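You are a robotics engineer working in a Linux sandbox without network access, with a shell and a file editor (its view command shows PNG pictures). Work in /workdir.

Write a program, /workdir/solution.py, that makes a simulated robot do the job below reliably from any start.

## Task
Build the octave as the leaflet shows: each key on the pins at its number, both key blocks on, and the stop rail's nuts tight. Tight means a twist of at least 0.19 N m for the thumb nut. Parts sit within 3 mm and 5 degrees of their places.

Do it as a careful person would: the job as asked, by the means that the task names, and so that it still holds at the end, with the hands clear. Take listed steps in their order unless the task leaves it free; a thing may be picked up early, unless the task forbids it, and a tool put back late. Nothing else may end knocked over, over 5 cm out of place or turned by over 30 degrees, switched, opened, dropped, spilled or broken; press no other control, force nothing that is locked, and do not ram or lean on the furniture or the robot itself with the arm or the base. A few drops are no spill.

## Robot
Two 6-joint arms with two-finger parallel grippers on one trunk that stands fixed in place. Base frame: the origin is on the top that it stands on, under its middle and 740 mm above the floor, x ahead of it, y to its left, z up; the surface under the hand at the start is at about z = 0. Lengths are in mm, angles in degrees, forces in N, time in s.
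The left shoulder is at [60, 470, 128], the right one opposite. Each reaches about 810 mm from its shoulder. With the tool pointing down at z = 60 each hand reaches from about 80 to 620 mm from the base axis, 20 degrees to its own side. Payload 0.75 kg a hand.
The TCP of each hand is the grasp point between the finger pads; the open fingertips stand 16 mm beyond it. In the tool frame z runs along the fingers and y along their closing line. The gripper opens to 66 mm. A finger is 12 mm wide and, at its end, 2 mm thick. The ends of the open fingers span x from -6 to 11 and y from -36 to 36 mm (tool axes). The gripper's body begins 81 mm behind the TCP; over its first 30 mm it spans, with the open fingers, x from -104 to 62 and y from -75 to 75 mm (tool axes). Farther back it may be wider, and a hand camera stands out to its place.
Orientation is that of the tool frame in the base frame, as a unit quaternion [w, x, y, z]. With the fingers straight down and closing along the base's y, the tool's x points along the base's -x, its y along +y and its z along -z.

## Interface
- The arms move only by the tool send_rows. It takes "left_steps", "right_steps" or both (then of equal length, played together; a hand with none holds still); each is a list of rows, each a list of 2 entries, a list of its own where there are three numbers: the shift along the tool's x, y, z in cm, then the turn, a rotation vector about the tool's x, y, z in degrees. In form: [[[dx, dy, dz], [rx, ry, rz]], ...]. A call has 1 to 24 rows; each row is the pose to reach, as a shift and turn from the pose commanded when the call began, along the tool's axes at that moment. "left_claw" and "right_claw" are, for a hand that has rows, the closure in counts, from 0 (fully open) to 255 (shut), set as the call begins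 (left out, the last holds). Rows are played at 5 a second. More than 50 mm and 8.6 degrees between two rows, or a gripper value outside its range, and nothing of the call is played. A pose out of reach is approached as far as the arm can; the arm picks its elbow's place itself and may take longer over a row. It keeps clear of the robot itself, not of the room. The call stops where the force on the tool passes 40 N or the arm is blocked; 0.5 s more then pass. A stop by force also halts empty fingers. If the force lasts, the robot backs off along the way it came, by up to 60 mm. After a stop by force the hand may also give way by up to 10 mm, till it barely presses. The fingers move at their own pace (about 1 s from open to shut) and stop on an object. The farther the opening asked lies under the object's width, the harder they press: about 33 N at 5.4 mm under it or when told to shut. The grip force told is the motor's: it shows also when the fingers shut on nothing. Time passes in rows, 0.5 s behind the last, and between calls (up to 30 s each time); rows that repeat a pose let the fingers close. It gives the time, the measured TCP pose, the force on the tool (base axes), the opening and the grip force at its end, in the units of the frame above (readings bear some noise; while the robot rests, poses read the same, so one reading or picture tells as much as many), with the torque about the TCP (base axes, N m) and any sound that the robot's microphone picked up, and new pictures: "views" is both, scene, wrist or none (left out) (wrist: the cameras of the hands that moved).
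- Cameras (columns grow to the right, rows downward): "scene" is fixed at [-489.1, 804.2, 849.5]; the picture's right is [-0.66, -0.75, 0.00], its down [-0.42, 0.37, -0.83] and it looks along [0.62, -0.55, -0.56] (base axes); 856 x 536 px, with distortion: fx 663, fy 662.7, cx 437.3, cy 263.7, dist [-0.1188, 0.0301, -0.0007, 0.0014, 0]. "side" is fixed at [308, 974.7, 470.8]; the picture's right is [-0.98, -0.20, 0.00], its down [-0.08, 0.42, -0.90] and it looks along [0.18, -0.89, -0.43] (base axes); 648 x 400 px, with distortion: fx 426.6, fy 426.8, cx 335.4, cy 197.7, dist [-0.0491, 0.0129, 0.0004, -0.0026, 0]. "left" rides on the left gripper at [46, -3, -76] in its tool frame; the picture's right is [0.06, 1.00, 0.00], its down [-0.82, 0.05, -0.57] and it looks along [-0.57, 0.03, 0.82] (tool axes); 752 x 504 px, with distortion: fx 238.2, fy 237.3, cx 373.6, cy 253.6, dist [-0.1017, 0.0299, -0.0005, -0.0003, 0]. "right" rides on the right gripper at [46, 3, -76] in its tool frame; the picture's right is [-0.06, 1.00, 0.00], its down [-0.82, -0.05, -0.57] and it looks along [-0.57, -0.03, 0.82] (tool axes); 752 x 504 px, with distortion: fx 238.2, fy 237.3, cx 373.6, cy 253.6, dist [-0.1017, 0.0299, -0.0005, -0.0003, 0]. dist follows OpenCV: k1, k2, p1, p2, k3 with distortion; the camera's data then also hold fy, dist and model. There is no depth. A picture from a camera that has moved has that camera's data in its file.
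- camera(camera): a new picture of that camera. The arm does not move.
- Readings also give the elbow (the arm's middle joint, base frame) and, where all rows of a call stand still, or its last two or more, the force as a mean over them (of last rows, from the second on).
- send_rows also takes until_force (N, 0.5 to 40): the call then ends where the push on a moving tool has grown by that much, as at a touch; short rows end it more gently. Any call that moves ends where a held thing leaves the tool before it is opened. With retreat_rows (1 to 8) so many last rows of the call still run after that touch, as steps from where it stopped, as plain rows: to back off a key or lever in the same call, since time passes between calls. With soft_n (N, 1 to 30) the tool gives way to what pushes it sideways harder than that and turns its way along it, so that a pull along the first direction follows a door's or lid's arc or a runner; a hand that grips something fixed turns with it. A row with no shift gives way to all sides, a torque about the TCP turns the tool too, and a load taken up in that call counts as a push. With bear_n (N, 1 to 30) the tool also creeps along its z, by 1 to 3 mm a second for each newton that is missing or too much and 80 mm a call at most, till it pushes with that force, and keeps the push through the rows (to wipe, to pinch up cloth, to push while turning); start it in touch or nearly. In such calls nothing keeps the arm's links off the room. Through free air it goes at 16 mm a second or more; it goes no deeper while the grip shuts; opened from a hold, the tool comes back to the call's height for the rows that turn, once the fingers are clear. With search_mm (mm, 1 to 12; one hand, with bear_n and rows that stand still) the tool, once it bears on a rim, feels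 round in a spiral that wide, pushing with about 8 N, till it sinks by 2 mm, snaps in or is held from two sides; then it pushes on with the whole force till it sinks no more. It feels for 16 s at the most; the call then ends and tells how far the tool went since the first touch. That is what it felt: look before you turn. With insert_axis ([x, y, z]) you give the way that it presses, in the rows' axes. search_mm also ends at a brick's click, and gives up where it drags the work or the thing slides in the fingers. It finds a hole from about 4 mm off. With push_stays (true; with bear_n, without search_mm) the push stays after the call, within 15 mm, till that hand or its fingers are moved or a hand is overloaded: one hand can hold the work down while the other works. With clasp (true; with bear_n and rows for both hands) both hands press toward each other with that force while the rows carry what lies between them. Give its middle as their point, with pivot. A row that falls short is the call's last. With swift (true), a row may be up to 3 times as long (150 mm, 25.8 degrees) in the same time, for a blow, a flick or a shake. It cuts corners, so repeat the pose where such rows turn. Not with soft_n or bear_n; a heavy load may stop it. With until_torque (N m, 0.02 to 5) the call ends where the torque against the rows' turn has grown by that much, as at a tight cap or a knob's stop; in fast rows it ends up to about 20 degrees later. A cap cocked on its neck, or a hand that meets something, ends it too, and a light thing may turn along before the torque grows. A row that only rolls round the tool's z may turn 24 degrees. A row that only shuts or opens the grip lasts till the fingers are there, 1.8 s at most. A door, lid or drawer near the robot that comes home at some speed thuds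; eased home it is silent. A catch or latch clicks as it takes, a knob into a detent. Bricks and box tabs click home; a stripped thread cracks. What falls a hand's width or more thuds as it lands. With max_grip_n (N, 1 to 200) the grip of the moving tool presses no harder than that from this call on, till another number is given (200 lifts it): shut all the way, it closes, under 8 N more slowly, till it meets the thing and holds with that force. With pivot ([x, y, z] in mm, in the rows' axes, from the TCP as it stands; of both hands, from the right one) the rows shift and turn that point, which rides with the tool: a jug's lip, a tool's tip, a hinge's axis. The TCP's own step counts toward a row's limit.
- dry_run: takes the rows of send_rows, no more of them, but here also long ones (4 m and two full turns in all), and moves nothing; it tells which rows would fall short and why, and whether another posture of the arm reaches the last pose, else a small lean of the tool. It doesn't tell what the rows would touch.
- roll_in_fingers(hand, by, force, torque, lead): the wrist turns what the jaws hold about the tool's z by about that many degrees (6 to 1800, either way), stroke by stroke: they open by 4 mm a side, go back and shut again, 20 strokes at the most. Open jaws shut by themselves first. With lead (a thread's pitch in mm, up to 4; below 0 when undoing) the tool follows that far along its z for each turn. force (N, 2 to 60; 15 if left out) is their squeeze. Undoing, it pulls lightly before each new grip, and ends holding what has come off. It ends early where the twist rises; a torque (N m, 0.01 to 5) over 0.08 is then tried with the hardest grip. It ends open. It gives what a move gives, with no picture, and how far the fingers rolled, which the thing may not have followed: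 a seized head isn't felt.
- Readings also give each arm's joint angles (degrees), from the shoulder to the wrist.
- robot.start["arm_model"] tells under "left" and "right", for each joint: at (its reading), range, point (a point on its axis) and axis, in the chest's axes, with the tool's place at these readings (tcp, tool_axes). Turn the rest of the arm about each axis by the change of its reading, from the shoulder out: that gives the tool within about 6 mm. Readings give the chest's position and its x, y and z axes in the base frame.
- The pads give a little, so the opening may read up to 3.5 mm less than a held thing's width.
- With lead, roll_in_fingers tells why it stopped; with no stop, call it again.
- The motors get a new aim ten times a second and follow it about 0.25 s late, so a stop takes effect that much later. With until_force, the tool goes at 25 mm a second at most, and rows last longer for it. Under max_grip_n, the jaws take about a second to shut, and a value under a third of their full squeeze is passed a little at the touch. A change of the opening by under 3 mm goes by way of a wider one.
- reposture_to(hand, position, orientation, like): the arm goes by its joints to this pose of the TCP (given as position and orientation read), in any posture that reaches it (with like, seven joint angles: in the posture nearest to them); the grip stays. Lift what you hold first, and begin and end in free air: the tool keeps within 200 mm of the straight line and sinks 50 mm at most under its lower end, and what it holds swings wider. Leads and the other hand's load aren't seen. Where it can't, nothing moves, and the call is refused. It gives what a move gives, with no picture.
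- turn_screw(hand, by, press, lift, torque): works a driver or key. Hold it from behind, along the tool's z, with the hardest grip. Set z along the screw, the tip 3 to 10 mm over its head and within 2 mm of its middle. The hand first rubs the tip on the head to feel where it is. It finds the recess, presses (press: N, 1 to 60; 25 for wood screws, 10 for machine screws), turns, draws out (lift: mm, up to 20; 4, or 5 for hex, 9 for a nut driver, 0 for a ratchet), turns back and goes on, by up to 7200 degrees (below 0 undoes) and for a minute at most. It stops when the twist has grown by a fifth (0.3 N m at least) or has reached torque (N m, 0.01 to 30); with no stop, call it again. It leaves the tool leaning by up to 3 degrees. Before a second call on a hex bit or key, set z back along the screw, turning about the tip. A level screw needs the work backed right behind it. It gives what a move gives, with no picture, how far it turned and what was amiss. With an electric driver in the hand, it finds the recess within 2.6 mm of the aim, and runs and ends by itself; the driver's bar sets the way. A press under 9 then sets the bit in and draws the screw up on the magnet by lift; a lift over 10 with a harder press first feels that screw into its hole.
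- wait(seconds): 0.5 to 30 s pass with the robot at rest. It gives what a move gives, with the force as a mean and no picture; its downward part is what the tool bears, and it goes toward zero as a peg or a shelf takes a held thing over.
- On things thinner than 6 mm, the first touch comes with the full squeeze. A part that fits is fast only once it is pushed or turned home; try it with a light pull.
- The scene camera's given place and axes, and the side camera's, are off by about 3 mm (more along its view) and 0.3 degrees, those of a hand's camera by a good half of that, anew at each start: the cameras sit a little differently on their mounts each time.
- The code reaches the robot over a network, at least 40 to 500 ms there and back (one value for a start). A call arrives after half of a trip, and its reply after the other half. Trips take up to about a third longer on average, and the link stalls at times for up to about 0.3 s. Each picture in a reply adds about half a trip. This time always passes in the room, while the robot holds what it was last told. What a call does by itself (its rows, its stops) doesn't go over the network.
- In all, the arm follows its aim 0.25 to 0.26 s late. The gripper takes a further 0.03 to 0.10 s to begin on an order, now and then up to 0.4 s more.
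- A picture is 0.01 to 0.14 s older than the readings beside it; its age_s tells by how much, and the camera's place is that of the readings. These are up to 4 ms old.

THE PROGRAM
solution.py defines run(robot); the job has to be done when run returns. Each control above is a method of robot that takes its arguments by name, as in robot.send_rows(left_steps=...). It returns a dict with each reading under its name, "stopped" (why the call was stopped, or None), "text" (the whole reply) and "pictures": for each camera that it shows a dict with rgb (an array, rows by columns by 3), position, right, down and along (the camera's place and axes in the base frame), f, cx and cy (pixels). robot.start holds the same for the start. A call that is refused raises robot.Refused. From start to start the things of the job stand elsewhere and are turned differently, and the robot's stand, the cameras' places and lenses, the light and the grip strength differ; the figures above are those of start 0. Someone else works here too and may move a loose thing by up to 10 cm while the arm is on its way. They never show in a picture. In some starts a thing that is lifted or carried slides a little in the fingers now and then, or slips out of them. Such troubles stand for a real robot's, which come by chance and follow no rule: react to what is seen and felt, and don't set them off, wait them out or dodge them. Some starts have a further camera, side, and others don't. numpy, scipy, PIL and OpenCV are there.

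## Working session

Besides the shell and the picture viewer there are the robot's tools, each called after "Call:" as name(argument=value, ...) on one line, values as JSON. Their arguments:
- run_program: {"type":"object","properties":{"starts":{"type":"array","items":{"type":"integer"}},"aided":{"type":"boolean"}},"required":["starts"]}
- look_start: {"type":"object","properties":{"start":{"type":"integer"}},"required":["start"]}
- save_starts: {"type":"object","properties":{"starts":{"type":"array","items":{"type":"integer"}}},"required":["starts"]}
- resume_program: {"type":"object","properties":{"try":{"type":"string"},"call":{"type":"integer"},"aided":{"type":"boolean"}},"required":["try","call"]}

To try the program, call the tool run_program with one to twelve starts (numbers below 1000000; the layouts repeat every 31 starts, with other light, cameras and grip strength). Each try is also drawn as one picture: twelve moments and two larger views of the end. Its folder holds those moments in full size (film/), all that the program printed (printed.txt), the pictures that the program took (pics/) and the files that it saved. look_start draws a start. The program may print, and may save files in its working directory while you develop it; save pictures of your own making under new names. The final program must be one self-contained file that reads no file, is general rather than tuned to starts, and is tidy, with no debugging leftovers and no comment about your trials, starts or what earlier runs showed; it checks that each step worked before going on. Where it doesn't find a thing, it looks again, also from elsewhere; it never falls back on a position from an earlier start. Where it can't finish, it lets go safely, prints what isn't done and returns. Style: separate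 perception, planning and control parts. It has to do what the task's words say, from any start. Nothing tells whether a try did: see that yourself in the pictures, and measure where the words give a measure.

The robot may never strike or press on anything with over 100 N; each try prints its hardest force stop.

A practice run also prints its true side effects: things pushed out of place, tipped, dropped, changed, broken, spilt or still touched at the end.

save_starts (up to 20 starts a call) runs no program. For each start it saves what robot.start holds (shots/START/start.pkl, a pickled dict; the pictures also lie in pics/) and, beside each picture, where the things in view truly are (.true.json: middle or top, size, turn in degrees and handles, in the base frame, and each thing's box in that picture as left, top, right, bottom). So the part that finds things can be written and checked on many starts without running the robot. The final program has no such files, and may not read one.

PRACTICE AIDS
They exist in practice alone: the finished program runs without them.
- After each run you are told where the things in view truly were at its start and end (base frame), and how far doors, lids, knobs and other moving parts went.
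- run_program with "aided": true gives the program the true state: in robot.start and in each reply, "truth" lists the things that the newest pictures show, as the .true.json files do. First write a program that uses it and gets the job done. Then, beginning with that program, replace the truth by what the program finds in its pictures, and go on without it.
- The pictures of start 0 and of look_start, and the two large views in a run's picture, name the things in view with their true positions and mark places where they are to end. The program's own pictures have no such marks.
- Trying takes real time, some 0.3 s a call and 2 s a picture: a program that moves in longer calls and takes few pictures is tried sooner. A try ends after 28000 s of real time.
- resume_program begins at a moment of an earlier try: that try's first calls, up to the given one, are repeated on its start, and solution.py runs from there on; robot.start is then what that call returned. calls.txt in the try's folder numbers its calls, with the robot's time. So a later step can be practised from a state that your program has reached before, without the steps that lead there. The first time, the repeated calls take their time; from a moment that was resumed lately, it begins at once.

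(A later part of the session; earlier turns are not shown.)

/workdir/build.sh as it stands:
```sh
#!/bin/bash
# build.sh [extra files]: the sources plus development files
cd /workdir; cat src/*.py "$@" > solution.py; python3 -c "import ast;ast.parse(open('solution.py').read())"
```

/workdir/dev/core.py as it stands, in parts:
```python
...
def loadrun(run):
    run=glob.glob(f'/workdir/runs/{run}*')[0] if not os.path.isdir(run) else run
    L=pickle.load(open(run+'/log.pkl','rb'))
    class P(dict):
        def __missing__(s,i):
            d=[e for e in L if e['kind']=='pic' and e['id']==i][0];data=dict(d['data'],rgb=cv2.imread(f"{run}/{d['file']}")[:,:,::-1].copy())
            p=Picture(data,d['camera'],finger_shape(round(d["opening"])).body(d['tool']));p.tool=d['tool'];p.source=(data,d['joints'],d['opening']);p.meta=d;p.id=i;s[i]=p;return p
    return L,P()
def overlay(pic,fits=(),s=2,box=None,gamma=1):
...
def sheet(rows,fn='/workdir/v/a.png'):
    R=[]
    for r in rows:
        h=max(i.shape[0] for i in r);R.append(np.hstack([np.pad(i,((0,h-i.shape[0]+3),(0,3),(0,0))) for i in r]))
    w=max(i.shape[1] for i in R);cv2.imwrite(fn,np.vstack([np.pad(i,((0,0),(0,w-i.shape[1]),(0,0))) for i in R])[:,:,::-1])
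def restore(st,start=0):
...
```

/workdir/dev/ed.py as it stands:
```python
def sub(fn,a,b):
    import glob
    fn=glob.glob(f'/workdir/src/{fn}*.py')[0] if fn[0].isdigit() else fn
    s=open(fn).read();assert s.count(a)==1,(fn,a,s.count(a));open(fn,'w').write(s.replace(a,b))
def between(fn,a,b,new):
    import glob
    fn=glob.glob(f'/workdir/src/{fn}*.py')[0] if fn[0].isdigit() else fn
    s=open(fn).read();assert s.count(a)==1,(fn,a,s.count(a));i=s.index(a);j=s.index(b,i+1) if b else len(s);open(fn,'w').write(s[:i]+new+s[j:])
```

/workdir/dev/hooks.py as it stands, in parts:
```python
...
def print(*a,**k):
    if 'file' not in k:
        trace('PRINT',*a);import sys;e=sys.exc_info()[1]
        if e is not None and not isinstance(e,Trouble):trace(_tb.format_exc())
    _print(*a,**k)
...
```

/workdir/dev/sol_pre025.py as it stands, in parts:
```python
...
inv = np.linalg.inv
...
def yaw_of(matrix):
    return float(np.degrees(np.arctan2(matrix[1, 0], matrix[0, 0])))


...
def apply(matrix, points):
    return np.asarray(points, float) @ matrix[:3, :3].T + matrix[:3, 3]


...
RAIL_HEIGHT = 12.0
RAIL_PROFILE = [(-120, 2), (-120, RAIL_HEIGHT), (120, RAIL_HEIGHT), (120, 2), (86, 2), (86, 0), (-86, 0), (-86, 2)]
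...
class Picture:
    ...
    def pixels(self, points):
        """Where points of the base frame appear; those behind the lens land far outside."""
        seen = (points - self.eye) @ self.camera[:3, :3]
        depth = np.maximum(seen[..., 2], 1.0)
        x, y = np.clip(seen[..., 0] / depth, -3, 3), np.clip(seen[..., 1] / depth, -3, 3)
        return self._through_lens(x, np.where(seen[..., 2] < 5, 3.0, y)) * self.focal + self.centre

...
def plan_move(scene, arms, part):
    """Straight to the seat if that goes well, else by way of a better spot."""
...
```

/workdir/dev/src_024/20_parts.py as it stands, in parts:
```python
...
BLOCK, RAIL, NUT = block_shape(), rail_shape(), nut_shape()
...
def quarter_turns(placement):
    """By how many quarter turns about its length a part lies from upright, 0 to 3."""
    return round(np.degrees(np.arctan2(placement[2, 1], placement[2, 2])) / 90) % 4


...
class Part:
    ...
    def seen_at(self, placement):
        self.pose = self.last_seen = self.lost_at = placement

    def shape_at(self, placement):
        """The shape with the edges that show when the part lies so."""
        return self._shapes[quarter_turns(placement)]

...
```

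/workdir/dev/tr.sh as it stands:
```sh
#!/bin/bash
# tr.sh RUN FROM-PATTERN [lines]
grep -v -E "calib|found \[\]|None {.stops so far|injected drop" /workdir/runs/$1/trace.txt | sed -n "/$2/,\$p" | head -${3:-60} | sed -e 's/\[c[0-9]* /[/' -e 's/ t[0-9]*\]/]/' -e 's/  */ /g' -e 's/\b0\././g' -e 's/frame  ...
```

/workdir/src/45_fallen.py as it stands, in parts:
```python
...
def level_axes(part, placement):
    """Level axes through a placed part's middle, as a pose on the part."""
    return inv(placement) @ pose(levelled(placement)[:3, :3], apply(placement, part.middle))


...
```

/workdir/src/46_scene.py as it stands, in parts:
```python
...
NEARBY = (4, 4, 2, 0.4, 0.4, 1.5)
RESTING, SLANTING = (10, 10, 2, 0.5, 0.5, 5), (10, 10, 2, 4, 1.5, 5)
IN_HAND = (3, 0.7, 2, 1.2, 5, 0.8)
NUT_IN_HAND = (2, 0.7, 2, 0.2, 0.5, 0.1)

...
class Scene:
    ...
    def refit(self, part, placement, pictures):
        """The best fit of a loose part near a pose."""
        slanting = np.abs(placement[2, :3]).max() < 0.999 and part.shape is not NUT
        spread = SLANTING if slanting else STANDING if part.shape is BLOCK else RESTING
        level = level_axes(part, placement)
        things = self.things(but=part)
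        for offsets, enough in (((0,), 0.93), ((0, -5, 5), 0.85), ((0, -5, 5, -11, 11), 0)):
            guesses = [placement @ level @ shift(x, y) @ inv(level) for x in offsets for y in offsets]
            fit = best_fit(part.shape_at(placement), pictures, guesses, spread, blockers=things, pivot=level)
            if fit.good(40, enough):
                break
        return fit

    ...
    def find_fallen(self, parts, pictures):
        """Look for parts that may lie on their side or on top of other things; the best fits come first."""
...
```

```bash
cd /workdir && python3 - <<'E'
exec(open('dev/ed.py').read())
sub('46','''        level = level_axes(part, placement)
        things = self.things(but=part)
''','''        if part.shape is RAIL and quarter_turns(placement) % 2:
            spread = ON_EDGE
        level = level_axes(part, placement)
        things = self.things(but=part)
''')
sub('46','''RESTING, SLANTING = (10, 10, 2, 0.5, 0.5, 5), (10, 10, 2, 4, 1.5, 5)
''','''RESTING, SLANTING = (10, 10, 2, 0.5, 0.5, 5), (10, 10, 2, 4, 1.5, 5)
ON_EDGE = (10, 10, 0.1, 1, 0.1, 5)  # one picture does not tell the height of a rail on its flank
''')
E
cd dev; cat > n6.py <<'E'
from core import *
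for run,ids in (('160',(242,243,244)),('160',(253,254,255)),('160',(259,260,261)),('161',(214,215)),('161',(219,220)),('167',(234,235)),('167',(239,240))):
    L,P=loadrun('025_start'+run)
    S,arms=restore(P[ids[0]].meta['state']);part=S.parts[14]
    d=lambda T:(apply(T,part.middle).round(1).tolist(),round(yaw_of(T)),'r',round(np.degrees(np.arctan2(T[2,1],T[2,2]))),'p',round(np.degrees(np.arcsin(-T[2,0]))))
    print(run,[(t['centre'],t.get('tilt'),t['yaw']) for t in P[ids[0]].meta['truth'] if 'rail' in t['name']],d(part.pose))
    for i in ids:
        f=S.refit(part,part.pose,[P[i]]);part.seen_at(f.pose);print('   ',f.seen,round(f.share,2),d(f.pose))
E
python3 n6.py; grep -n "def toppled_rail" -A22 ../src/20_parts.py; grep -n "def face_grips" -A10 ../src/20_parts.py; grep -n "def rail_shape" -A22 ../src/20_parts.py
```

```text
160 [([406.0, 86.0, 38.0], 110, 145.0)] ([406.1, 86.4, 37.0], 145, 'r', 103, 'p', 14)
    116 0.88 ([407.4, 86.0, 37.0], 145, 'r', 103, 'p', 14)
    111 0.86 ([393.3, 96.6, 37.1], 145, 'r', 103, 'p', 14)
    112 0.89 ([389.0, 99.7, 37.1], 145, 'r', 103, 'p', 14)
160 [([406.0, 86.0, 38.0], 110, 145.0)] ([397.2, 91.9, 35.6], 145, 'r', 107, 'p', 15)
    132 0.83 ([379.0, 107.1, 35.6], 146, 'r', 107, 'p', 15)
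    123 0.82 ([372.3, 112.3, 35.6], 146, 'r', 107, 'p', 15)
    119 0.87 ([371.7, 112.9, 35.6], 146, 'r', 107, 'p', 15)
160 [([406.0, 86.0, 38.0], 110, 145.0)] ([405.1, 86.8, 38.0], -35, 'r', -108, 'p', -15)
    78 0.88 ([389.5, 99.6, 38.0], -35, 'r', -108, 'p', -15)
    73 0.88 ([380.9, 105.9, 38.0], -34, 'r', -108, 'p', -15)
    72 0.87 ([375.2, 109.8, 38.0], -34, 'r', -108, 'p', -15)
161 [([619.0, 540.0, 7.0], 90, 109.0)] ([622.8, 535.9, 6.0], 108, 'r', 87, 'p', 1)
    113 0.77 ([622.0, 539.3, 6.0], 108, 'r', 87, 'p', 1)
    118 0.83 ([622.4, 539.9, 6.0], 108, 'r', 87, 'p', 1)
161 [([621.0, 541.0, 7.0], 90, 109.0)] ([625.5, 536.8, 4.7], 108, 'r', 87, 'p', 0)
    112 0.97 ([625.6, 537.4, 4.7], 108, 'r', 87, 'p', 0)
    114 0.99 ([625.4, 537.0, 4.7], 108, 'r', 87, 'p', 0)
167 [([334.0, 36.0, 74.0], 89, -75.0)] ([332.8, 40.0, 72.5], -75, 'r', 89, 'p', -2)
    121 0.6 ([330.6, 45.0, 72.5], -75, 'r', 89, 'p', -2)
    123 0.69 ([330.4, 44.9, 72.5], -75, 'r', 89, 'p', -2)
167 [([334.0, 36.0, 74.0], 89, -75.0)] ([332.0, 40.0, 74.4], -75, 'r', 89, 'p', -1)
    112 0.86 ([331.5, 40.4, 74.4], -75, 'r', 89, 'p', -1)
    115 0.9 ([331.5, 40.7, 74.4], -75, 'r', 89, 'p', -1)
264:def toppled_rail(up):
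265-    shape = Shape()
266-    shape.solids = RAIL.solids
267-    shape.profile(RAIL_PROFILE + RAIL_PROFILE[:2], -6.9, 6.9, up, ANY_TONE, ANY_TONE)
268-    return shape
269-
270-
271-def nut_shape():
272-    shape = Shape()
273-    shape.solids.append(Solid(prism_corners(0, 0, 12.8, 0, NUT_HEIGHT, 12)))
274-    shape.ring(0, 0, NUT_HEIGHT, 12.6, ANY_TONE, 40)
275-    shape.ring(0, 0, NUT_HEIGHT - RIM_HEIGHT, 12.7, ANY_TONE, 30, foot=True, weight=0.6)
276-    shape.ring(0, 0, NUT_HEIGHT, 3.05, ANY_TONE, 20, weight=1.5)
277-    return shape
278-
279-
280-def toppled_nut(up):
281-    """A nut that lies with its hub upward or stands on its rim."""
282-    hub_up, shape = Shape(), Shape()
283-    hub_up.solids = [Solid(prism_corners(0, 0, 12.8, 0, RIM_HEIGHT, 12)), Solid(prism_corners(0, 0, 7.2, 0, NUT_HEIGHT))]
284-    hub_up.ring(0, 0, RIM_HEIGHT, 12.6, ANY_TONE, 40)
285-    hub_up.ring(0, 0, 0, 12.7, ANY_TONE, 30, foot=True, weight=0.6)
286-    hub_up.ring(0, 0, NUT_HEIGHT, 7.0, ANY_TONE, 16, weight=0.3)
355:def face_grips(quarter, middle, depth, xs, leans=(0, -20, 20)):
356-    """Grips from above on a long part that lies so many quarter turns from upright,
357-    with the fingertips so far over the middle of its cross-section."""
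358-    return [(abs(x - xs[0]) / 25 + abs(lean) / 12,
359-             shift(z=middle) @ turn("x", -90 * quarter) @ grip_pose(x, depth + abs(lean) / 20, yaw, lean))
360-            for x in xs for lean in leans for yaw in (0, 180)]
361-
362-
363-def button_grips(slants):
364-    """Grips on the ends of a key's button, with the hand slanting so far toward one of the key's flanks."""
365-    grips = []
254:def rail_shape():
255-    shape = Shape()
256-    shape.box((-120, -7, 0), (120, 7, RAIL_HEIGHT))
257-    shape.rim(-120, 120, -6.9, 6.9, RAIL_HEIGHT, ANY_TONE, "lr")
258-    shape.rim(-120, 120, -6.9, 6.9, RAIL_HEIGHT, ANY_TONE, "fb", 1.5)
259-    for sign in (1, -1):
260-        shape.ring(sign * STUD_Y, 0, RAIL_HEIGHT, 3.05, DARKER, 12, weight=1.5)
261-    return shape
262-
263-
264-def toppled_rail(up):
265-    shape = Shape()
266-    shape.solids = RAIL.solids
267-    shape.profile(RAIL_PROFILE + RAIL_PROFILE[:2], -6.9, 6.9, up, ANY_TONE, ANY_TONE)
268-    return shape
269-
270-
271-def nut_shape():
272-    shape = Shape()
273-    shape.solids.append(Solid(prism_corners(0, 0, 12.8, 0, NUT_HEIGHT, 12)))
274-    shape.ring(0, 0, NUT_HEIGHT, 12.6, ANY_TONE, 40)
275-    shape.ring(0, 0, NUT_HEIGHT - RIM_HEIGHT, 12.7, ANY_TONE, 30, foot=True, weight=0.6)
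276-    shape.ring(0, 0, NUT_HEIGHT, 3.05, ANY_TONE, 20, weight=1.5)
```

```bash
cd /workdir && dev/tr.sh 025_start160 "===== key 6" 26 170; echo; dev/tr.sh 025_start162 "===== right key block" 24 170; echo;  dev/tr.sh 025_start161 "INJECT left key block" 14 170;echo;  dev/tr.sh 025_start166 "INJECT right key block" 14 170; echo;  dev/tr.sh 025_start166 "INJECT stop rail" 16 170
```

```text
[p100] ===== key 6 [373.5, 136.5, -.2, -2.6]
[p100] plan ('left', 4.5, 'x-45 z18.9 cam-0 zdir[ .14 -. -.99]', None)
[p101] track T [('152/1.00', [373.8, 136.9, .3, -2.7])]
[p101] grasped 12.0 13
[p102] load T 152/1.00 slid [-.26 .5 -.3 .55 .06 .16] 12.0
[p103] load T 134/.88 slid [-.09 -.11 -.55 -.07 .19 -.06] 12.0
[p103] rel [-.28 .23 51.38 .17 .23 -.3 ]  631/.94 moved [-.12 .04 -.06] F [1.2, -2.2, -1.9]
[p104] load T 134/.88 slid [ . -.06 .04 -.09 -.01 -.02] 12.0
[p104] rel [-.11 -.19 38.16 .12 .18 -.13]  588/.94 moved [.02 .18 .04] F [7.5, -15.1, 1.4]
[p105] load T 134/.88 slid [ .03 .03 .14 .03 -.03 -.01] 12.0
[p105] rel [-.47 -.28 32.22 -.08 -. -.15]  569/.95 moved [ .13 -.08 -.01] F [-4.9, 12.3, -6.4]
[p105] lowered 29.5 T 
[p106] load T 134/.88 slid [-.38 .44 -.21 .41 1.02 .25] 12.0
[p106] rel [ .35 -.12 11.5 .22 -1.23 .67]  550/.91 moved [ .02 -.19 .09] F [1.0, -2.2, -2.0]
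[p106] lowered 11.0 T 
[p107] SEAT key 6 1 165/1.00 [ .19 -.06 4.29 -.07 1.36 .64]  910/.83 moved [-.31 .37 -.09]
[p108] SEAT key 6 2 366/.97 [ .21 -.28 3.77 -.36 1.59 .64]  1468/.86 moved [ .41 -.62 -.12]
[p109] SEAT key 6 3 561/.98 [ .26 -.4 3.82 -.62 1.61 .65]  1294/.83 moved [-.14 .13 -.07]
[p109] PRINT key 6: it does not sit right
[p109] plan ('left', 6.9, 'x-70 z18.9 cam-0 zdir[ .14 -. -.99]', None)
[p110] track T [('131/1.00', [373.0, -42.5, 35.3, -1.7])]
[p110] grasped 12.0 13
[p111] load T 131/1.00 slid [-1.57 .31 -3.71 .2 3.1 . ] 12.0
[p112] load T 102/.88 slid [-.06 -.13 -.31 .02 .19 -.12] 12.0
[p112] rel [ .35 -.46 52.39 .03 .36 -.43]  564/.91 moved [.01 .41 .23] F [6.8, -15.9, 2.2]
[p113] load T 102/.88 slid [.02 .09 . .21 .03 .01] 12.0

[p179] ===== right key block [275.3, -537.3, -1.1, -45.6]
[p179] plan ('right', 3.1, 'x0 z37.0 cam180 zdir[ .5 . -.87]', None)
[p180] track T [('154/1.00', [276.3, -537.7, -.9, -45.8])]
[p180] grasped 39.4 40
[p181] load T 154/1.00 slid [ .46 .12 .64 -.03 .09 .04] 39.4
[p181] PRINT right key block: the right hand cannot reach [ 286. -144. 139.]
[p182] load T 154/1.00 slid [ 1.07 -.17 -.06 -.24 .1 -.04] 39.4
[p182] put_down [276.3, -537.7, -.9, -45.8] 39.4
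[p182] plan ('right', 3.6, 'x18 z37.0 cam-0 zdir[ .34 -. -.94]', None)
[p183] track T [('158/.94', [274.4, -536.2, -.8, -46.0])]
[p183] grasped 39.4 40
[p184] load T 158/.94 slid [-.39 .06 .72 .09 .38 -.24] 39.4
[p185] load T 158/.94 slid [ .04 .11 .14 .14 -.34 -.04] 39.4
[p185] rel [-1.28 -.19 70.02 -.24 -.3 -.21]  1255/.93 moved [-.42 .67 .15] F [1.1, 1.5, -3.0]
[p186] load T 158/.94 slid [-.01 -.06 .04 -.1 -.09 .02] 39.4
[p186] rel [-.83 -.81 43.02 -.08 .02 -.04]  944/.93 moved [-.02 -.2 .06] F [-.4, -1.0, -3.8]
[p187] load T 158/.94 slid [ . .01 -.01 . -.01 -. ] 39.4
[p187] rel [-1.41 -.72 43.12 -.08 .2 -.04]  938/.93 moved [-.1 .21 .02] F [-1.9, -2.4, -3.4]
[p188] load T 158/.94 slid [ . -.05 -.01 -.05 .02 . ] 39.4
[p188] rel [-.65 .18 43.21 -.12 .19 -.07]  950/.93 moved [ .43 .11 -.08] F [.3, .9, -2.1]
[p189] load T 158/.94 slid [-. -.01 -. -.02 -.01 .01] 39.4
[p189] rel [ .11 .51 16.82 .01 .24 .07]  551/.89 moved [ .39 -.69 -.09] F [1.3, .4, -2.7]
[p190] load T 158/.94 slid [ .14 .07 .07 .08 .14 -. ] 39.4
[p190] rel [-.27 .02 6.79 .08 .35 -.08]  386/.85 moved [-.46 .03 .03] F [-1.8, -2.6, -3.3]

[p168] INJECT left key block [336.2, 239.8, 97.8, -84.0] .0
[p168] look_over 0 left key block [322.5, 211.2, 100.0, -71.0]
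[p174] review []
[p175] examine block [336.3, 238.5, -.4, -83.7] T [(242, .93, .82, -83), (246, .69, .39, 97)]
[p175] plan ('left', .4, 'x0 z37.0 cam180 zdir[ . . -1.]', None)
[p176] track False [('141/.31', [323.4, 248.3, -.5, -84.2])]
[p176] PRINT left key block: it is not where it was seen
[p176] look_over 0 left key block [336.4, 238.4, -.6, -83.5]
[p179] review []
[p180] examine block [281.2, 292.9, -.3, -84.6] T [(240, .92, .81, -84), (242, .73, .45, 96)]
[p180] plan ('left', .4, 'x0 z37.0 cam180 zdir[ . . -1.]', None)
[p181] track T [('163/.97', [280.5, 293.1, -.3, -84.4])]
[p181] grasped 39.4 40
[p182] load T 163/.97 slid [ .28 -.02 -.03 .22 .29 -.17] 39.4

[p195] INJECT right key block [285.1, -271.2, 99.4, -.2] .0
[p195] look_over 0 right key block [280.0, -207.0, 100.6, -1.1]
[p200] review []
[p201] examine block [298.5, -346.7, -.1, .8] False [(247, .77, .59, 1), (247, .74, .54, -179)]
[p202] examine block [298.5, -346.7, -.1, .8] T [(477, .4, .39, -180), (494, .42, .29, 1)]
[p202] FALLEN right key block 5 [297.3, -347.5, 48.6, .9, 'r-179p-0'] true [('key block', [290.0, -350.0, 24.0], 180, 90.0), ('tural key', [367.0, -119.0, 50.0], 0, -94.0
[p202] plan ('right', 6.2, 'x0 z12.0 cam-180 zdir[ . -. 1.]', [300.3, -380.8, 40.9, .9, 'r-120p-0'])
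[p203] track T [('91/.64', [293.5, -349.8, 49.0, 1.3, 'r-179p-0'])]
[p204] track T [('92/.82', [292.8, -349.4, 49.8, 1.0, 'r-180p-0'])]
[p204] grasped 39.5 39.0
[p204] put_down [300.3, -380.8, 40.9, .9, 'r-120p-0'] 39.5
[p204] plan ('right', 1.5, 'x0 z24.0 cam0 zdir[-. 1. .]', [300.2, -372.4, 10.0, .9, 'r-31p-0'])
[p205] track T [('141/.75', [300.8, -389.4, 19.3, 2.9, 'r-90p-0'])]
[p206] track T [('127/.83', [301.0, -389.6, 19.4, 2.9, 'r-90p-0'])]

[p231] INJECT stop rail [391.9, 51.6, 100.4, -54.9] .0
[p231] look_over 0 stop rail [385.0, 14.8, 100.5, -67.5]
[p237] review []
[p237] found [('stop rail', [416.9, 105.6, .1, 160.6])] -641 803
[p237] plan ('left', 3.4, 'x-68 z3.2 cam180 zdir[ .17 . -.98]', None)
[p238] track False [('115/.71', [416.3, 102.1, 2.0, -21.5])]
[p238] PRINT stop rail: it is not where it was seen
[p238] look_over 0 stop rail [416.9, 105.6, .1, 160.6]
[p241] review []
[p241] FALLEN stop rail 3 [413.7, 99.1, 15.1, 157.3, 'r0p7'] true [('stop rail', [419.0, 95.0, 20.0], 8, -24.0), ('tural key', [377.0, 22.0, 50.0], 0, -94.0)]
[p241] plan ('left', 3.7, 'x-68 z3.2 cam180 zdir[ .17 . -.98]', None)
[p242] track T [('162/.92', [418.4, 100.4, 13.0, -22.5, 'r0p-8'])]
[p243] track T [('162/.91', [417.0, 101.0, 14.2, -22.4, 'r1p-8'])]
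[p243] grasped 12.7 14
[p244] load T 162/.91 slid [-.49 -.79 1.42 .07 .16 -.44] 12.7
[p245] load T 162/.91 slid [ .09 -.05 .08 -.04 .02 -. ] 12.7
```

```bash
cd /workdir/dev; grep -n "RAIL_PROFILE =\|RAIL_HEIGHT =\|RAIL_HEIGHT," ../src/20_parts.py | head -3; grep -n "def profile" -A22 ../src/20_parts.py; cat > n7.py <<'E'
from core import *
ims=[]
for run,i in (('160',242),('161',215),('161',220),('167',235),('167',240),('160',254)):
    L,P=loadrun('025_start'+run)
    S,arms=restore(P[i].meta['state']);part=S.parts[14]
    T=P[i+1].meta['state']['parts'][14][1]
    c=P[i].pixels(apply(T,part.middle)[None])[0]
    ims.append(overlay(P[i],[(part.shape_at(T),T)],2.2,(290,0,460,330),0.7))
sheet([ims[:3],ims[3:]])
E
python3 n7.py
```

```text
21:RAIL_HEIGHT = 12.0
22:RAIL_PROFILE = [(-120, 2), (-120, RAIL_HEIGHT), (120, RAIL_HEIGHT), (120, 2), (86, 2), (86, 0), (-86, 0), (-86, 2)]
23:NUT_HEIGHT, RIM_HEIGHT, NUT_SEAT, THREAD_START = 14.0, 9.3, COLLAR_TOP + RAIL_HEIGHT, 6.4
92:    def profile(self, line, y0, y1, up, tone, low_tone):
93-        """The edges of a body whose side view follows this line of x and z clockwise:
94-        the rims of the faces that look up, and the skyline below them."""
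95-        faces = [unit((z0 - z1, 0, x1 - x0)) for (x0, z0), (x1, z1) in zip(line, line[1:])]
96-        edges = [((x0, y, z0), (x1, y, z1), face, np.array(flank)) for (x0, z0), (x1, z1), face in zip(line, line[1:], faces)
97-                 for y, flank in ((y0, (0, -1, 0)), (y1, (0, 1, 0)))]
98-        edges += [((x, y0, z), (x, y1, z), before, after) for (x, z), before, after in zip(line[1:], faces, faces[1:])
99-                  if np.cross(before, after)[1] > 0]
100-        for start, end, *normals in edges:
101-            side, face = sorted(normals, key=lambda normal: normal @ up)
102-            step = 4.0 if abs(end[0] - start[0]) > 45 else 2.0
103-            if face @ up > 0.9:
104-                self.edge(start, end, face, side, tone, step)
105-            else:
106-                self.skyline(start, end, face, side, 1.5 * step, low_tone, weight=0.5)
107-
108-    def ring(self, x, y, z, radius, tone, count, foot=False, **more):
109-        """The edge of a disc's top or, with foot, of its bottom."""
110-        angle = np.arange(count) * 2 * np.pi / count
111-        out = np.c_[np.cos(angle), np.sin(angle), np.zeros(count)]
112-        face, side = (out, -UP) if foot else (UP, out)
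113-        self.add((x, y, z) + radius * out, np.cross(UP, out), face, side, tone, **more)
114-
```

View /workdir/v/a.png

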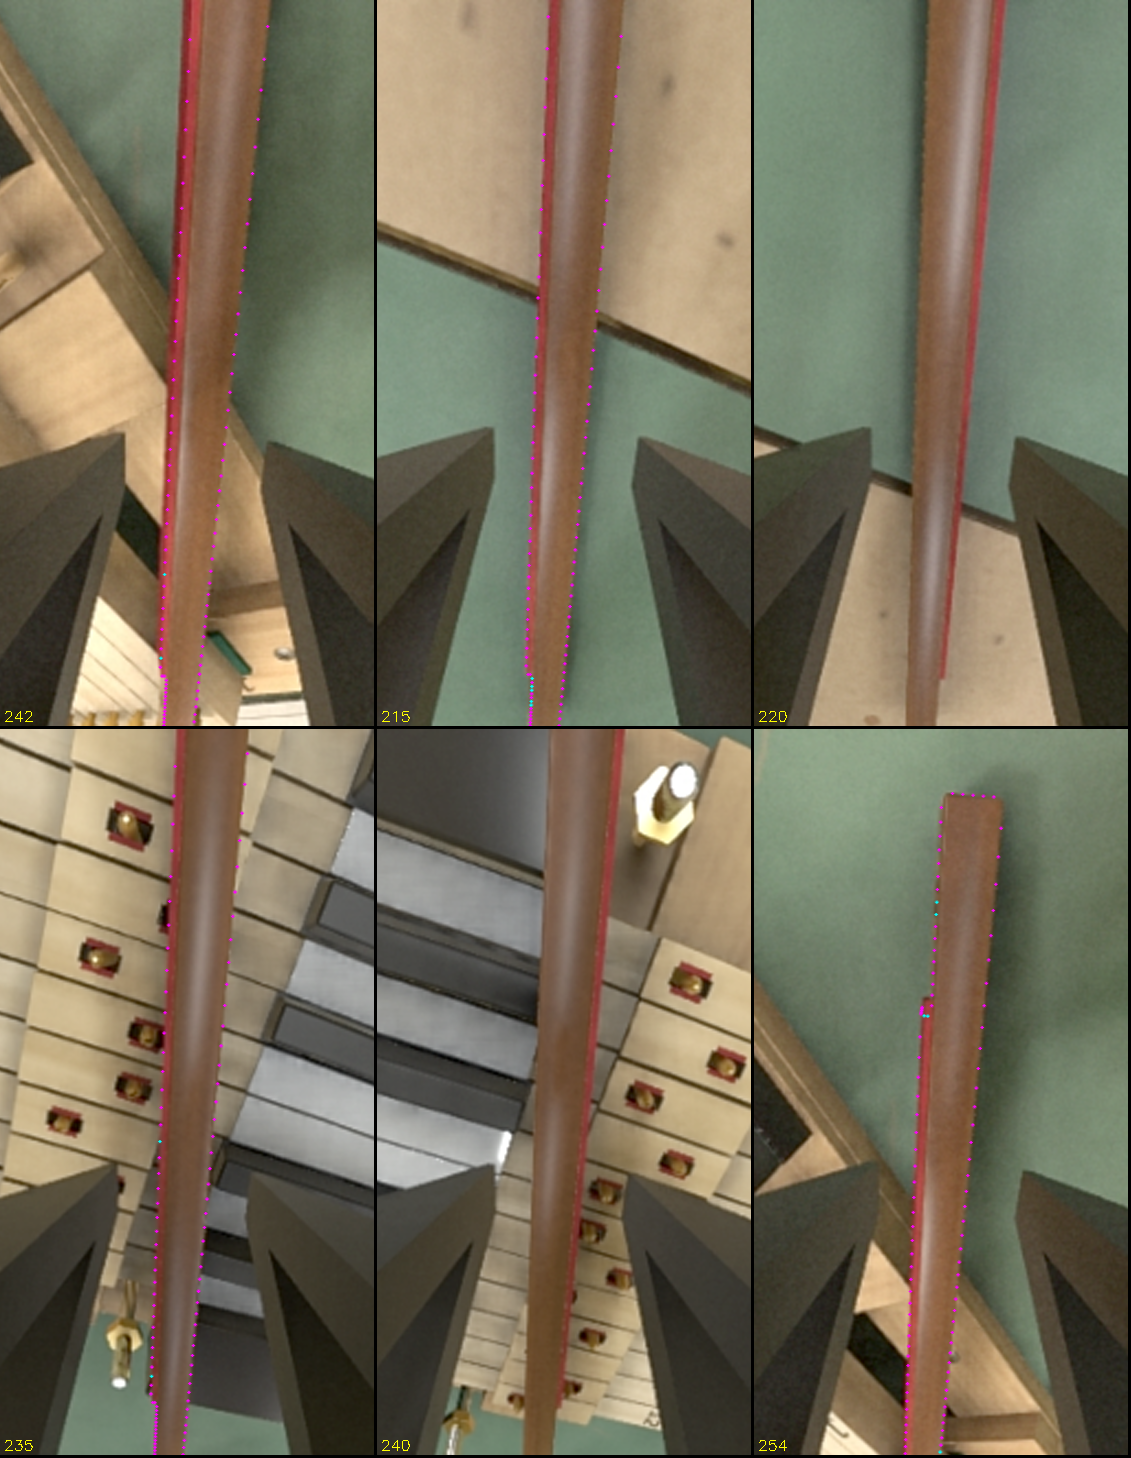

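```bash
cd /workdir/dev; cat > n6.py <<'E'
from core import *
import core
cases=[]
for run,ids in (('160',(242,243,244)),('160',(253,254,255)),('160',(259,260,261)),('161',(214,215)),('161',(219,220)),('167',(234,235)),('167',(239,240))):
    L,P=loadrun('025_start'+run);cases.append((run,ids,P))
for w,sp in ((0,(10,10,2,4,1.5,5)),(0.3,(10,10,2,4,1.5,5)),(0.3,(3,10,0.3,2,0.3,5)),(0.3,(1,10,0.3,2,0.3,5)),(0.45,(1,10,0.3,2,0.3,5))):
    core.RAIL_PROFILE[:]=[(-120,2-w),(-120,12+w),(120,12+w),(120,2-w),(86,2-w),(86,-w),(-86,-w),(-86,2-w)];core.ON_EDGE=sp
    print(w,sp);out=[]
    for run,ids,P in cases:
        S,arms=restore(P[ids[0]].meta['state']);part=S.parts[14];T0=part.pose;lv=level_axes(part,T0);sh=[]
        for i in ids:
            f=S.refit(part,part.pose,[P[i]]);part.seen_at(f.pose);sh.append(f.share)
        out.append(f"{apply(inv(T0@lv),apply(part.pose,part.middle)).round(1)} {min(sh):.2f}")
    print('  ',' | '.join(out))
E
python3 n6.py
```

```text
0 (10, 10, 2, 4, 1.5, 5)
   [14.6 -2.2 10.7] 0.94 | [-9.7 -2.1  8.6] 0.92 | [-14.3   2.4   5.7] 0.93 | [ 7.4 -0.2  5.2] 0.95 | [-5.6  0.2  4.3] 1.00 | [ 7.6 -0.9  7. ] 0.96 | [-7.4 -0.3  5.1] 0.97
0.3 (10, 10, 2, 4, 1.5, 5)
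   [10.7 -1.1  7.4] 0.89 | [-11.5  -1.    4.7] 0.91 | [-4.9  1.3  3.2] 0.94 | [ 2.9 -0.6 -0.1] 0.97 | [-1.5  0.  -0.6] 1.00 | [ 2.9 -1.3  1.8] 0.98 | [-2.3 -0.5 -0.2] 0.97
0.3 (3, 10, 0.3, 2, 0.3, 5)
   [-1.8  0.2 -0.1] 0.92 | [-9.9 -0.1  0.6] 0.86 | [-2.2  0.5  0.2] 0.89 | [ 3.2 -0.6  0. ] 0.97 | [-0.3 -0.1 -0.1] 1.00 | [-4.1 -1.3  0.2] 0.96 | [-0.9 -0.5 -0.1] 0.96
0.3 (1, 10, 0.3, 2, 0.3, 5)
   [-0.7  0.1 -0. ] 0.92 | [-9.9 -0.2  0.6] 0.86 | [-4.1  0.6  0.4] 0.92 | [ 2.4 -0.7 -0.1] 0.97 | [-0.  -0.1 -0.1] 1.00 | [-2.6 -1.3  0.5] 0.97 | [-0.4 -0.4 -0.1] 0.97
0.45 (1, 10, 0.3, 2, 0.3, 5)
   [-8.6  1.1 -0.8] 0.89 | [-10.   -0.3   0.6] 0.88 | [-0.8  0.1 -0. ] 0.93 | [ 2.  -0.6 -0.6] 0.99 | [-0.1 -0.5 -0.3] 0.99 | [-2.9 -1.2  0.2] 0.97 | [-0.2 -0.6 -0.4] 0.97
```

```bash
cd /workdir && grep -n RAIL_PROFILE src/*.py | cut -c1-100; python3 - <<'E'
exec(open('dev/ed.py').read())
sub('46','''ON_EDGE = (10, 10, 0.1, 1, 0.1, 5)  # one picture does not tell the height of a rail on its flank''','''ON_FLANK = (3, 10, 0.3, 2, 0.3, 5)  # one picture hardly tells the height of a rail on its flank''')
sub('46','spread = ON_EDGE','spread = ON_FLANK')
sub('20','''RAIL_PROFILE = [(-120, 2), (-120, RAIL_HEIGHT), (120, RAIL_HEIGHT), (120, 2), (86, 2), (86, 0), (-86, 0), (-86, 2)]''','''RAIL_PROFILE = [(-120, 1.7), (-120, 12.3), (120, 12.3), (120, 1.7), (86, 1.7), (86, -0.3), (-86, -0.3), (-86, 1.7)]''')
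E
cd dev; cat > n8.py <<'E'
from core import *
import time
for run,ids in (('160',range(236,242)),('161',range(211,214)),('163',range(214,220)),('167',range(228,234)),('166',range(239,242)),('161',range(222,225)),('168',range(195,201))):
    L,P=loadrun('025_start'+run);pics=[P[i] for i in ids]
    S,arms=restore(pics[-1].meta['state']);part=S.parts[14];part.pose=None
    d=lambda T:(apply(T,part.middle).round(1).tolist(),round(yaw_of(T)),'r',round(np.degrees(np.arctan2(T[2,1],T[2,2]))),'p',round(np.degrees(np.arcsin(-T[2,0]))))
    t=time.time();S.find_fallen([part],pics)
    pl=part.pose is not None and plan_move(S,arms,part)
    print(run,[(t['centre'],t.get('tilt'),t['yaw']) for t in pics[-1].meta['truth'] if 'rail' in t['name']],part.pose is not None and d(part.pose),round(time.time()-t),pl and round(pl.cost,1))
E
python3 n8.py
```

```text
src/20_parts.py:22:RAIL_PROFILE = [(-120, 2), (-120, RAIL_HEIGHT), (120, RAIL_HEIGHT), (120, 2), (86
src/20_parts.py:267:    shape.profile(RAIL_PROFILE + RAIL_PROFILE[:2], -6.9, 6.9, up, ANY_TONE, ANY_
160 [([406.0, 86.0, 38.0], 110, 145.0)] ([405.4, 86.0, 37.5], 145, 'r', 109, 'p', 14) 21 6.6
161 [([619.0, 540.0, 7.0], 90, 109.0)] ([622.9, 535.9, 5.7], 108, 'r', 87, 'p', 1) 12 4.2
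163 [([378.0, -29.0, 70.0], 31, 91.0)] ([381.0, -28.4, 69.9], 91, 'r', 29, 'p', 0) 22 7.6
167 [([334.0, 36.0, 74.0], 89, -75.0)] ([332.6, 39.5, 73.1], 105, 'r', -88, 'p', 1) 24 4.2
166 [([419.0, 95.0, 20.0], 8, -24.0)] ([413.0, 99.4, 21.0], 157, 'r', 0, 'p', 7) 9 3.5
161 [([540.0, 450.0, 12.0], 15, 123.0)] ([543.6, 447.0, 11.4], 122, 'r', 12, 'p', 3) 9 2.8
168 [([376.0, -45.0, 70.0], 28, 92.0)] ([373.7, -45.0, 69.6], 92, 'r', 26, 'p', 0) 21 7.4
```

```bash
cd /workdir && ./build.sh && python3 dev/names.py && grep -n -i -E "debug|trial|truth|start [0-9]|open\(|imwrite|pickle|todo|earlier run" solution.py; head -30 solution.py; grep -c "" solution.py; cp solution.py dev/sol_026.py; rm -rf dev/src_026; cp -r src dev/src_026
```

```text
undefined set()
unused []
unknown attrs set()
duplicates []
2077:    def in_the_open(tool, turned=0.0, x=310):
2082:    detours = [[]] + [[in_the_open(tool, 0, x)] for x in (310, 410) for tool in (first, last)]
2083:    detours += [[in_the_open(first, a), in_the_open(last, b)] for a in (0, -35, 35) for b in (0, -35, 35)]
"""Builds a keyboard octave: twelve keys, two key blocks, the stop rail and its two thumb nuts.

Perception fits edge models of the frame and the parts to the hands' pictures, and reads the keys' numbers.
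Planning picks arms, grips and ways, and spots to set a part down where it has to be handed over or stood up.
Control corrects the soft joints by what the pictures show, and checks every step before the next.
"""
from copy import copy
from functools import lru_cache, partial
from itertools import chain, combinations, islice, product, takewhile

import numpy as np
import cv2
from scipy.optimize import least_squares
from scipy.spatial import ConvexHull
from scipy.spatial.transform import Rotation

# ----------------------------------------------------------------------------
# Geometry: poses are 4 x 4 matrices, lengths in mm
# ----------------------------------------------------------------------------

UP = np.array([0.0, 0.0, 1.0])
inv = np.linalg.inv
norm = np.linalg.norm


def pose(rotation, position):
    matrix = np.eye(4)
    matrix[:3, :3] = rotation
    matrix[:3, 3] = position
    return matrix
2862
```

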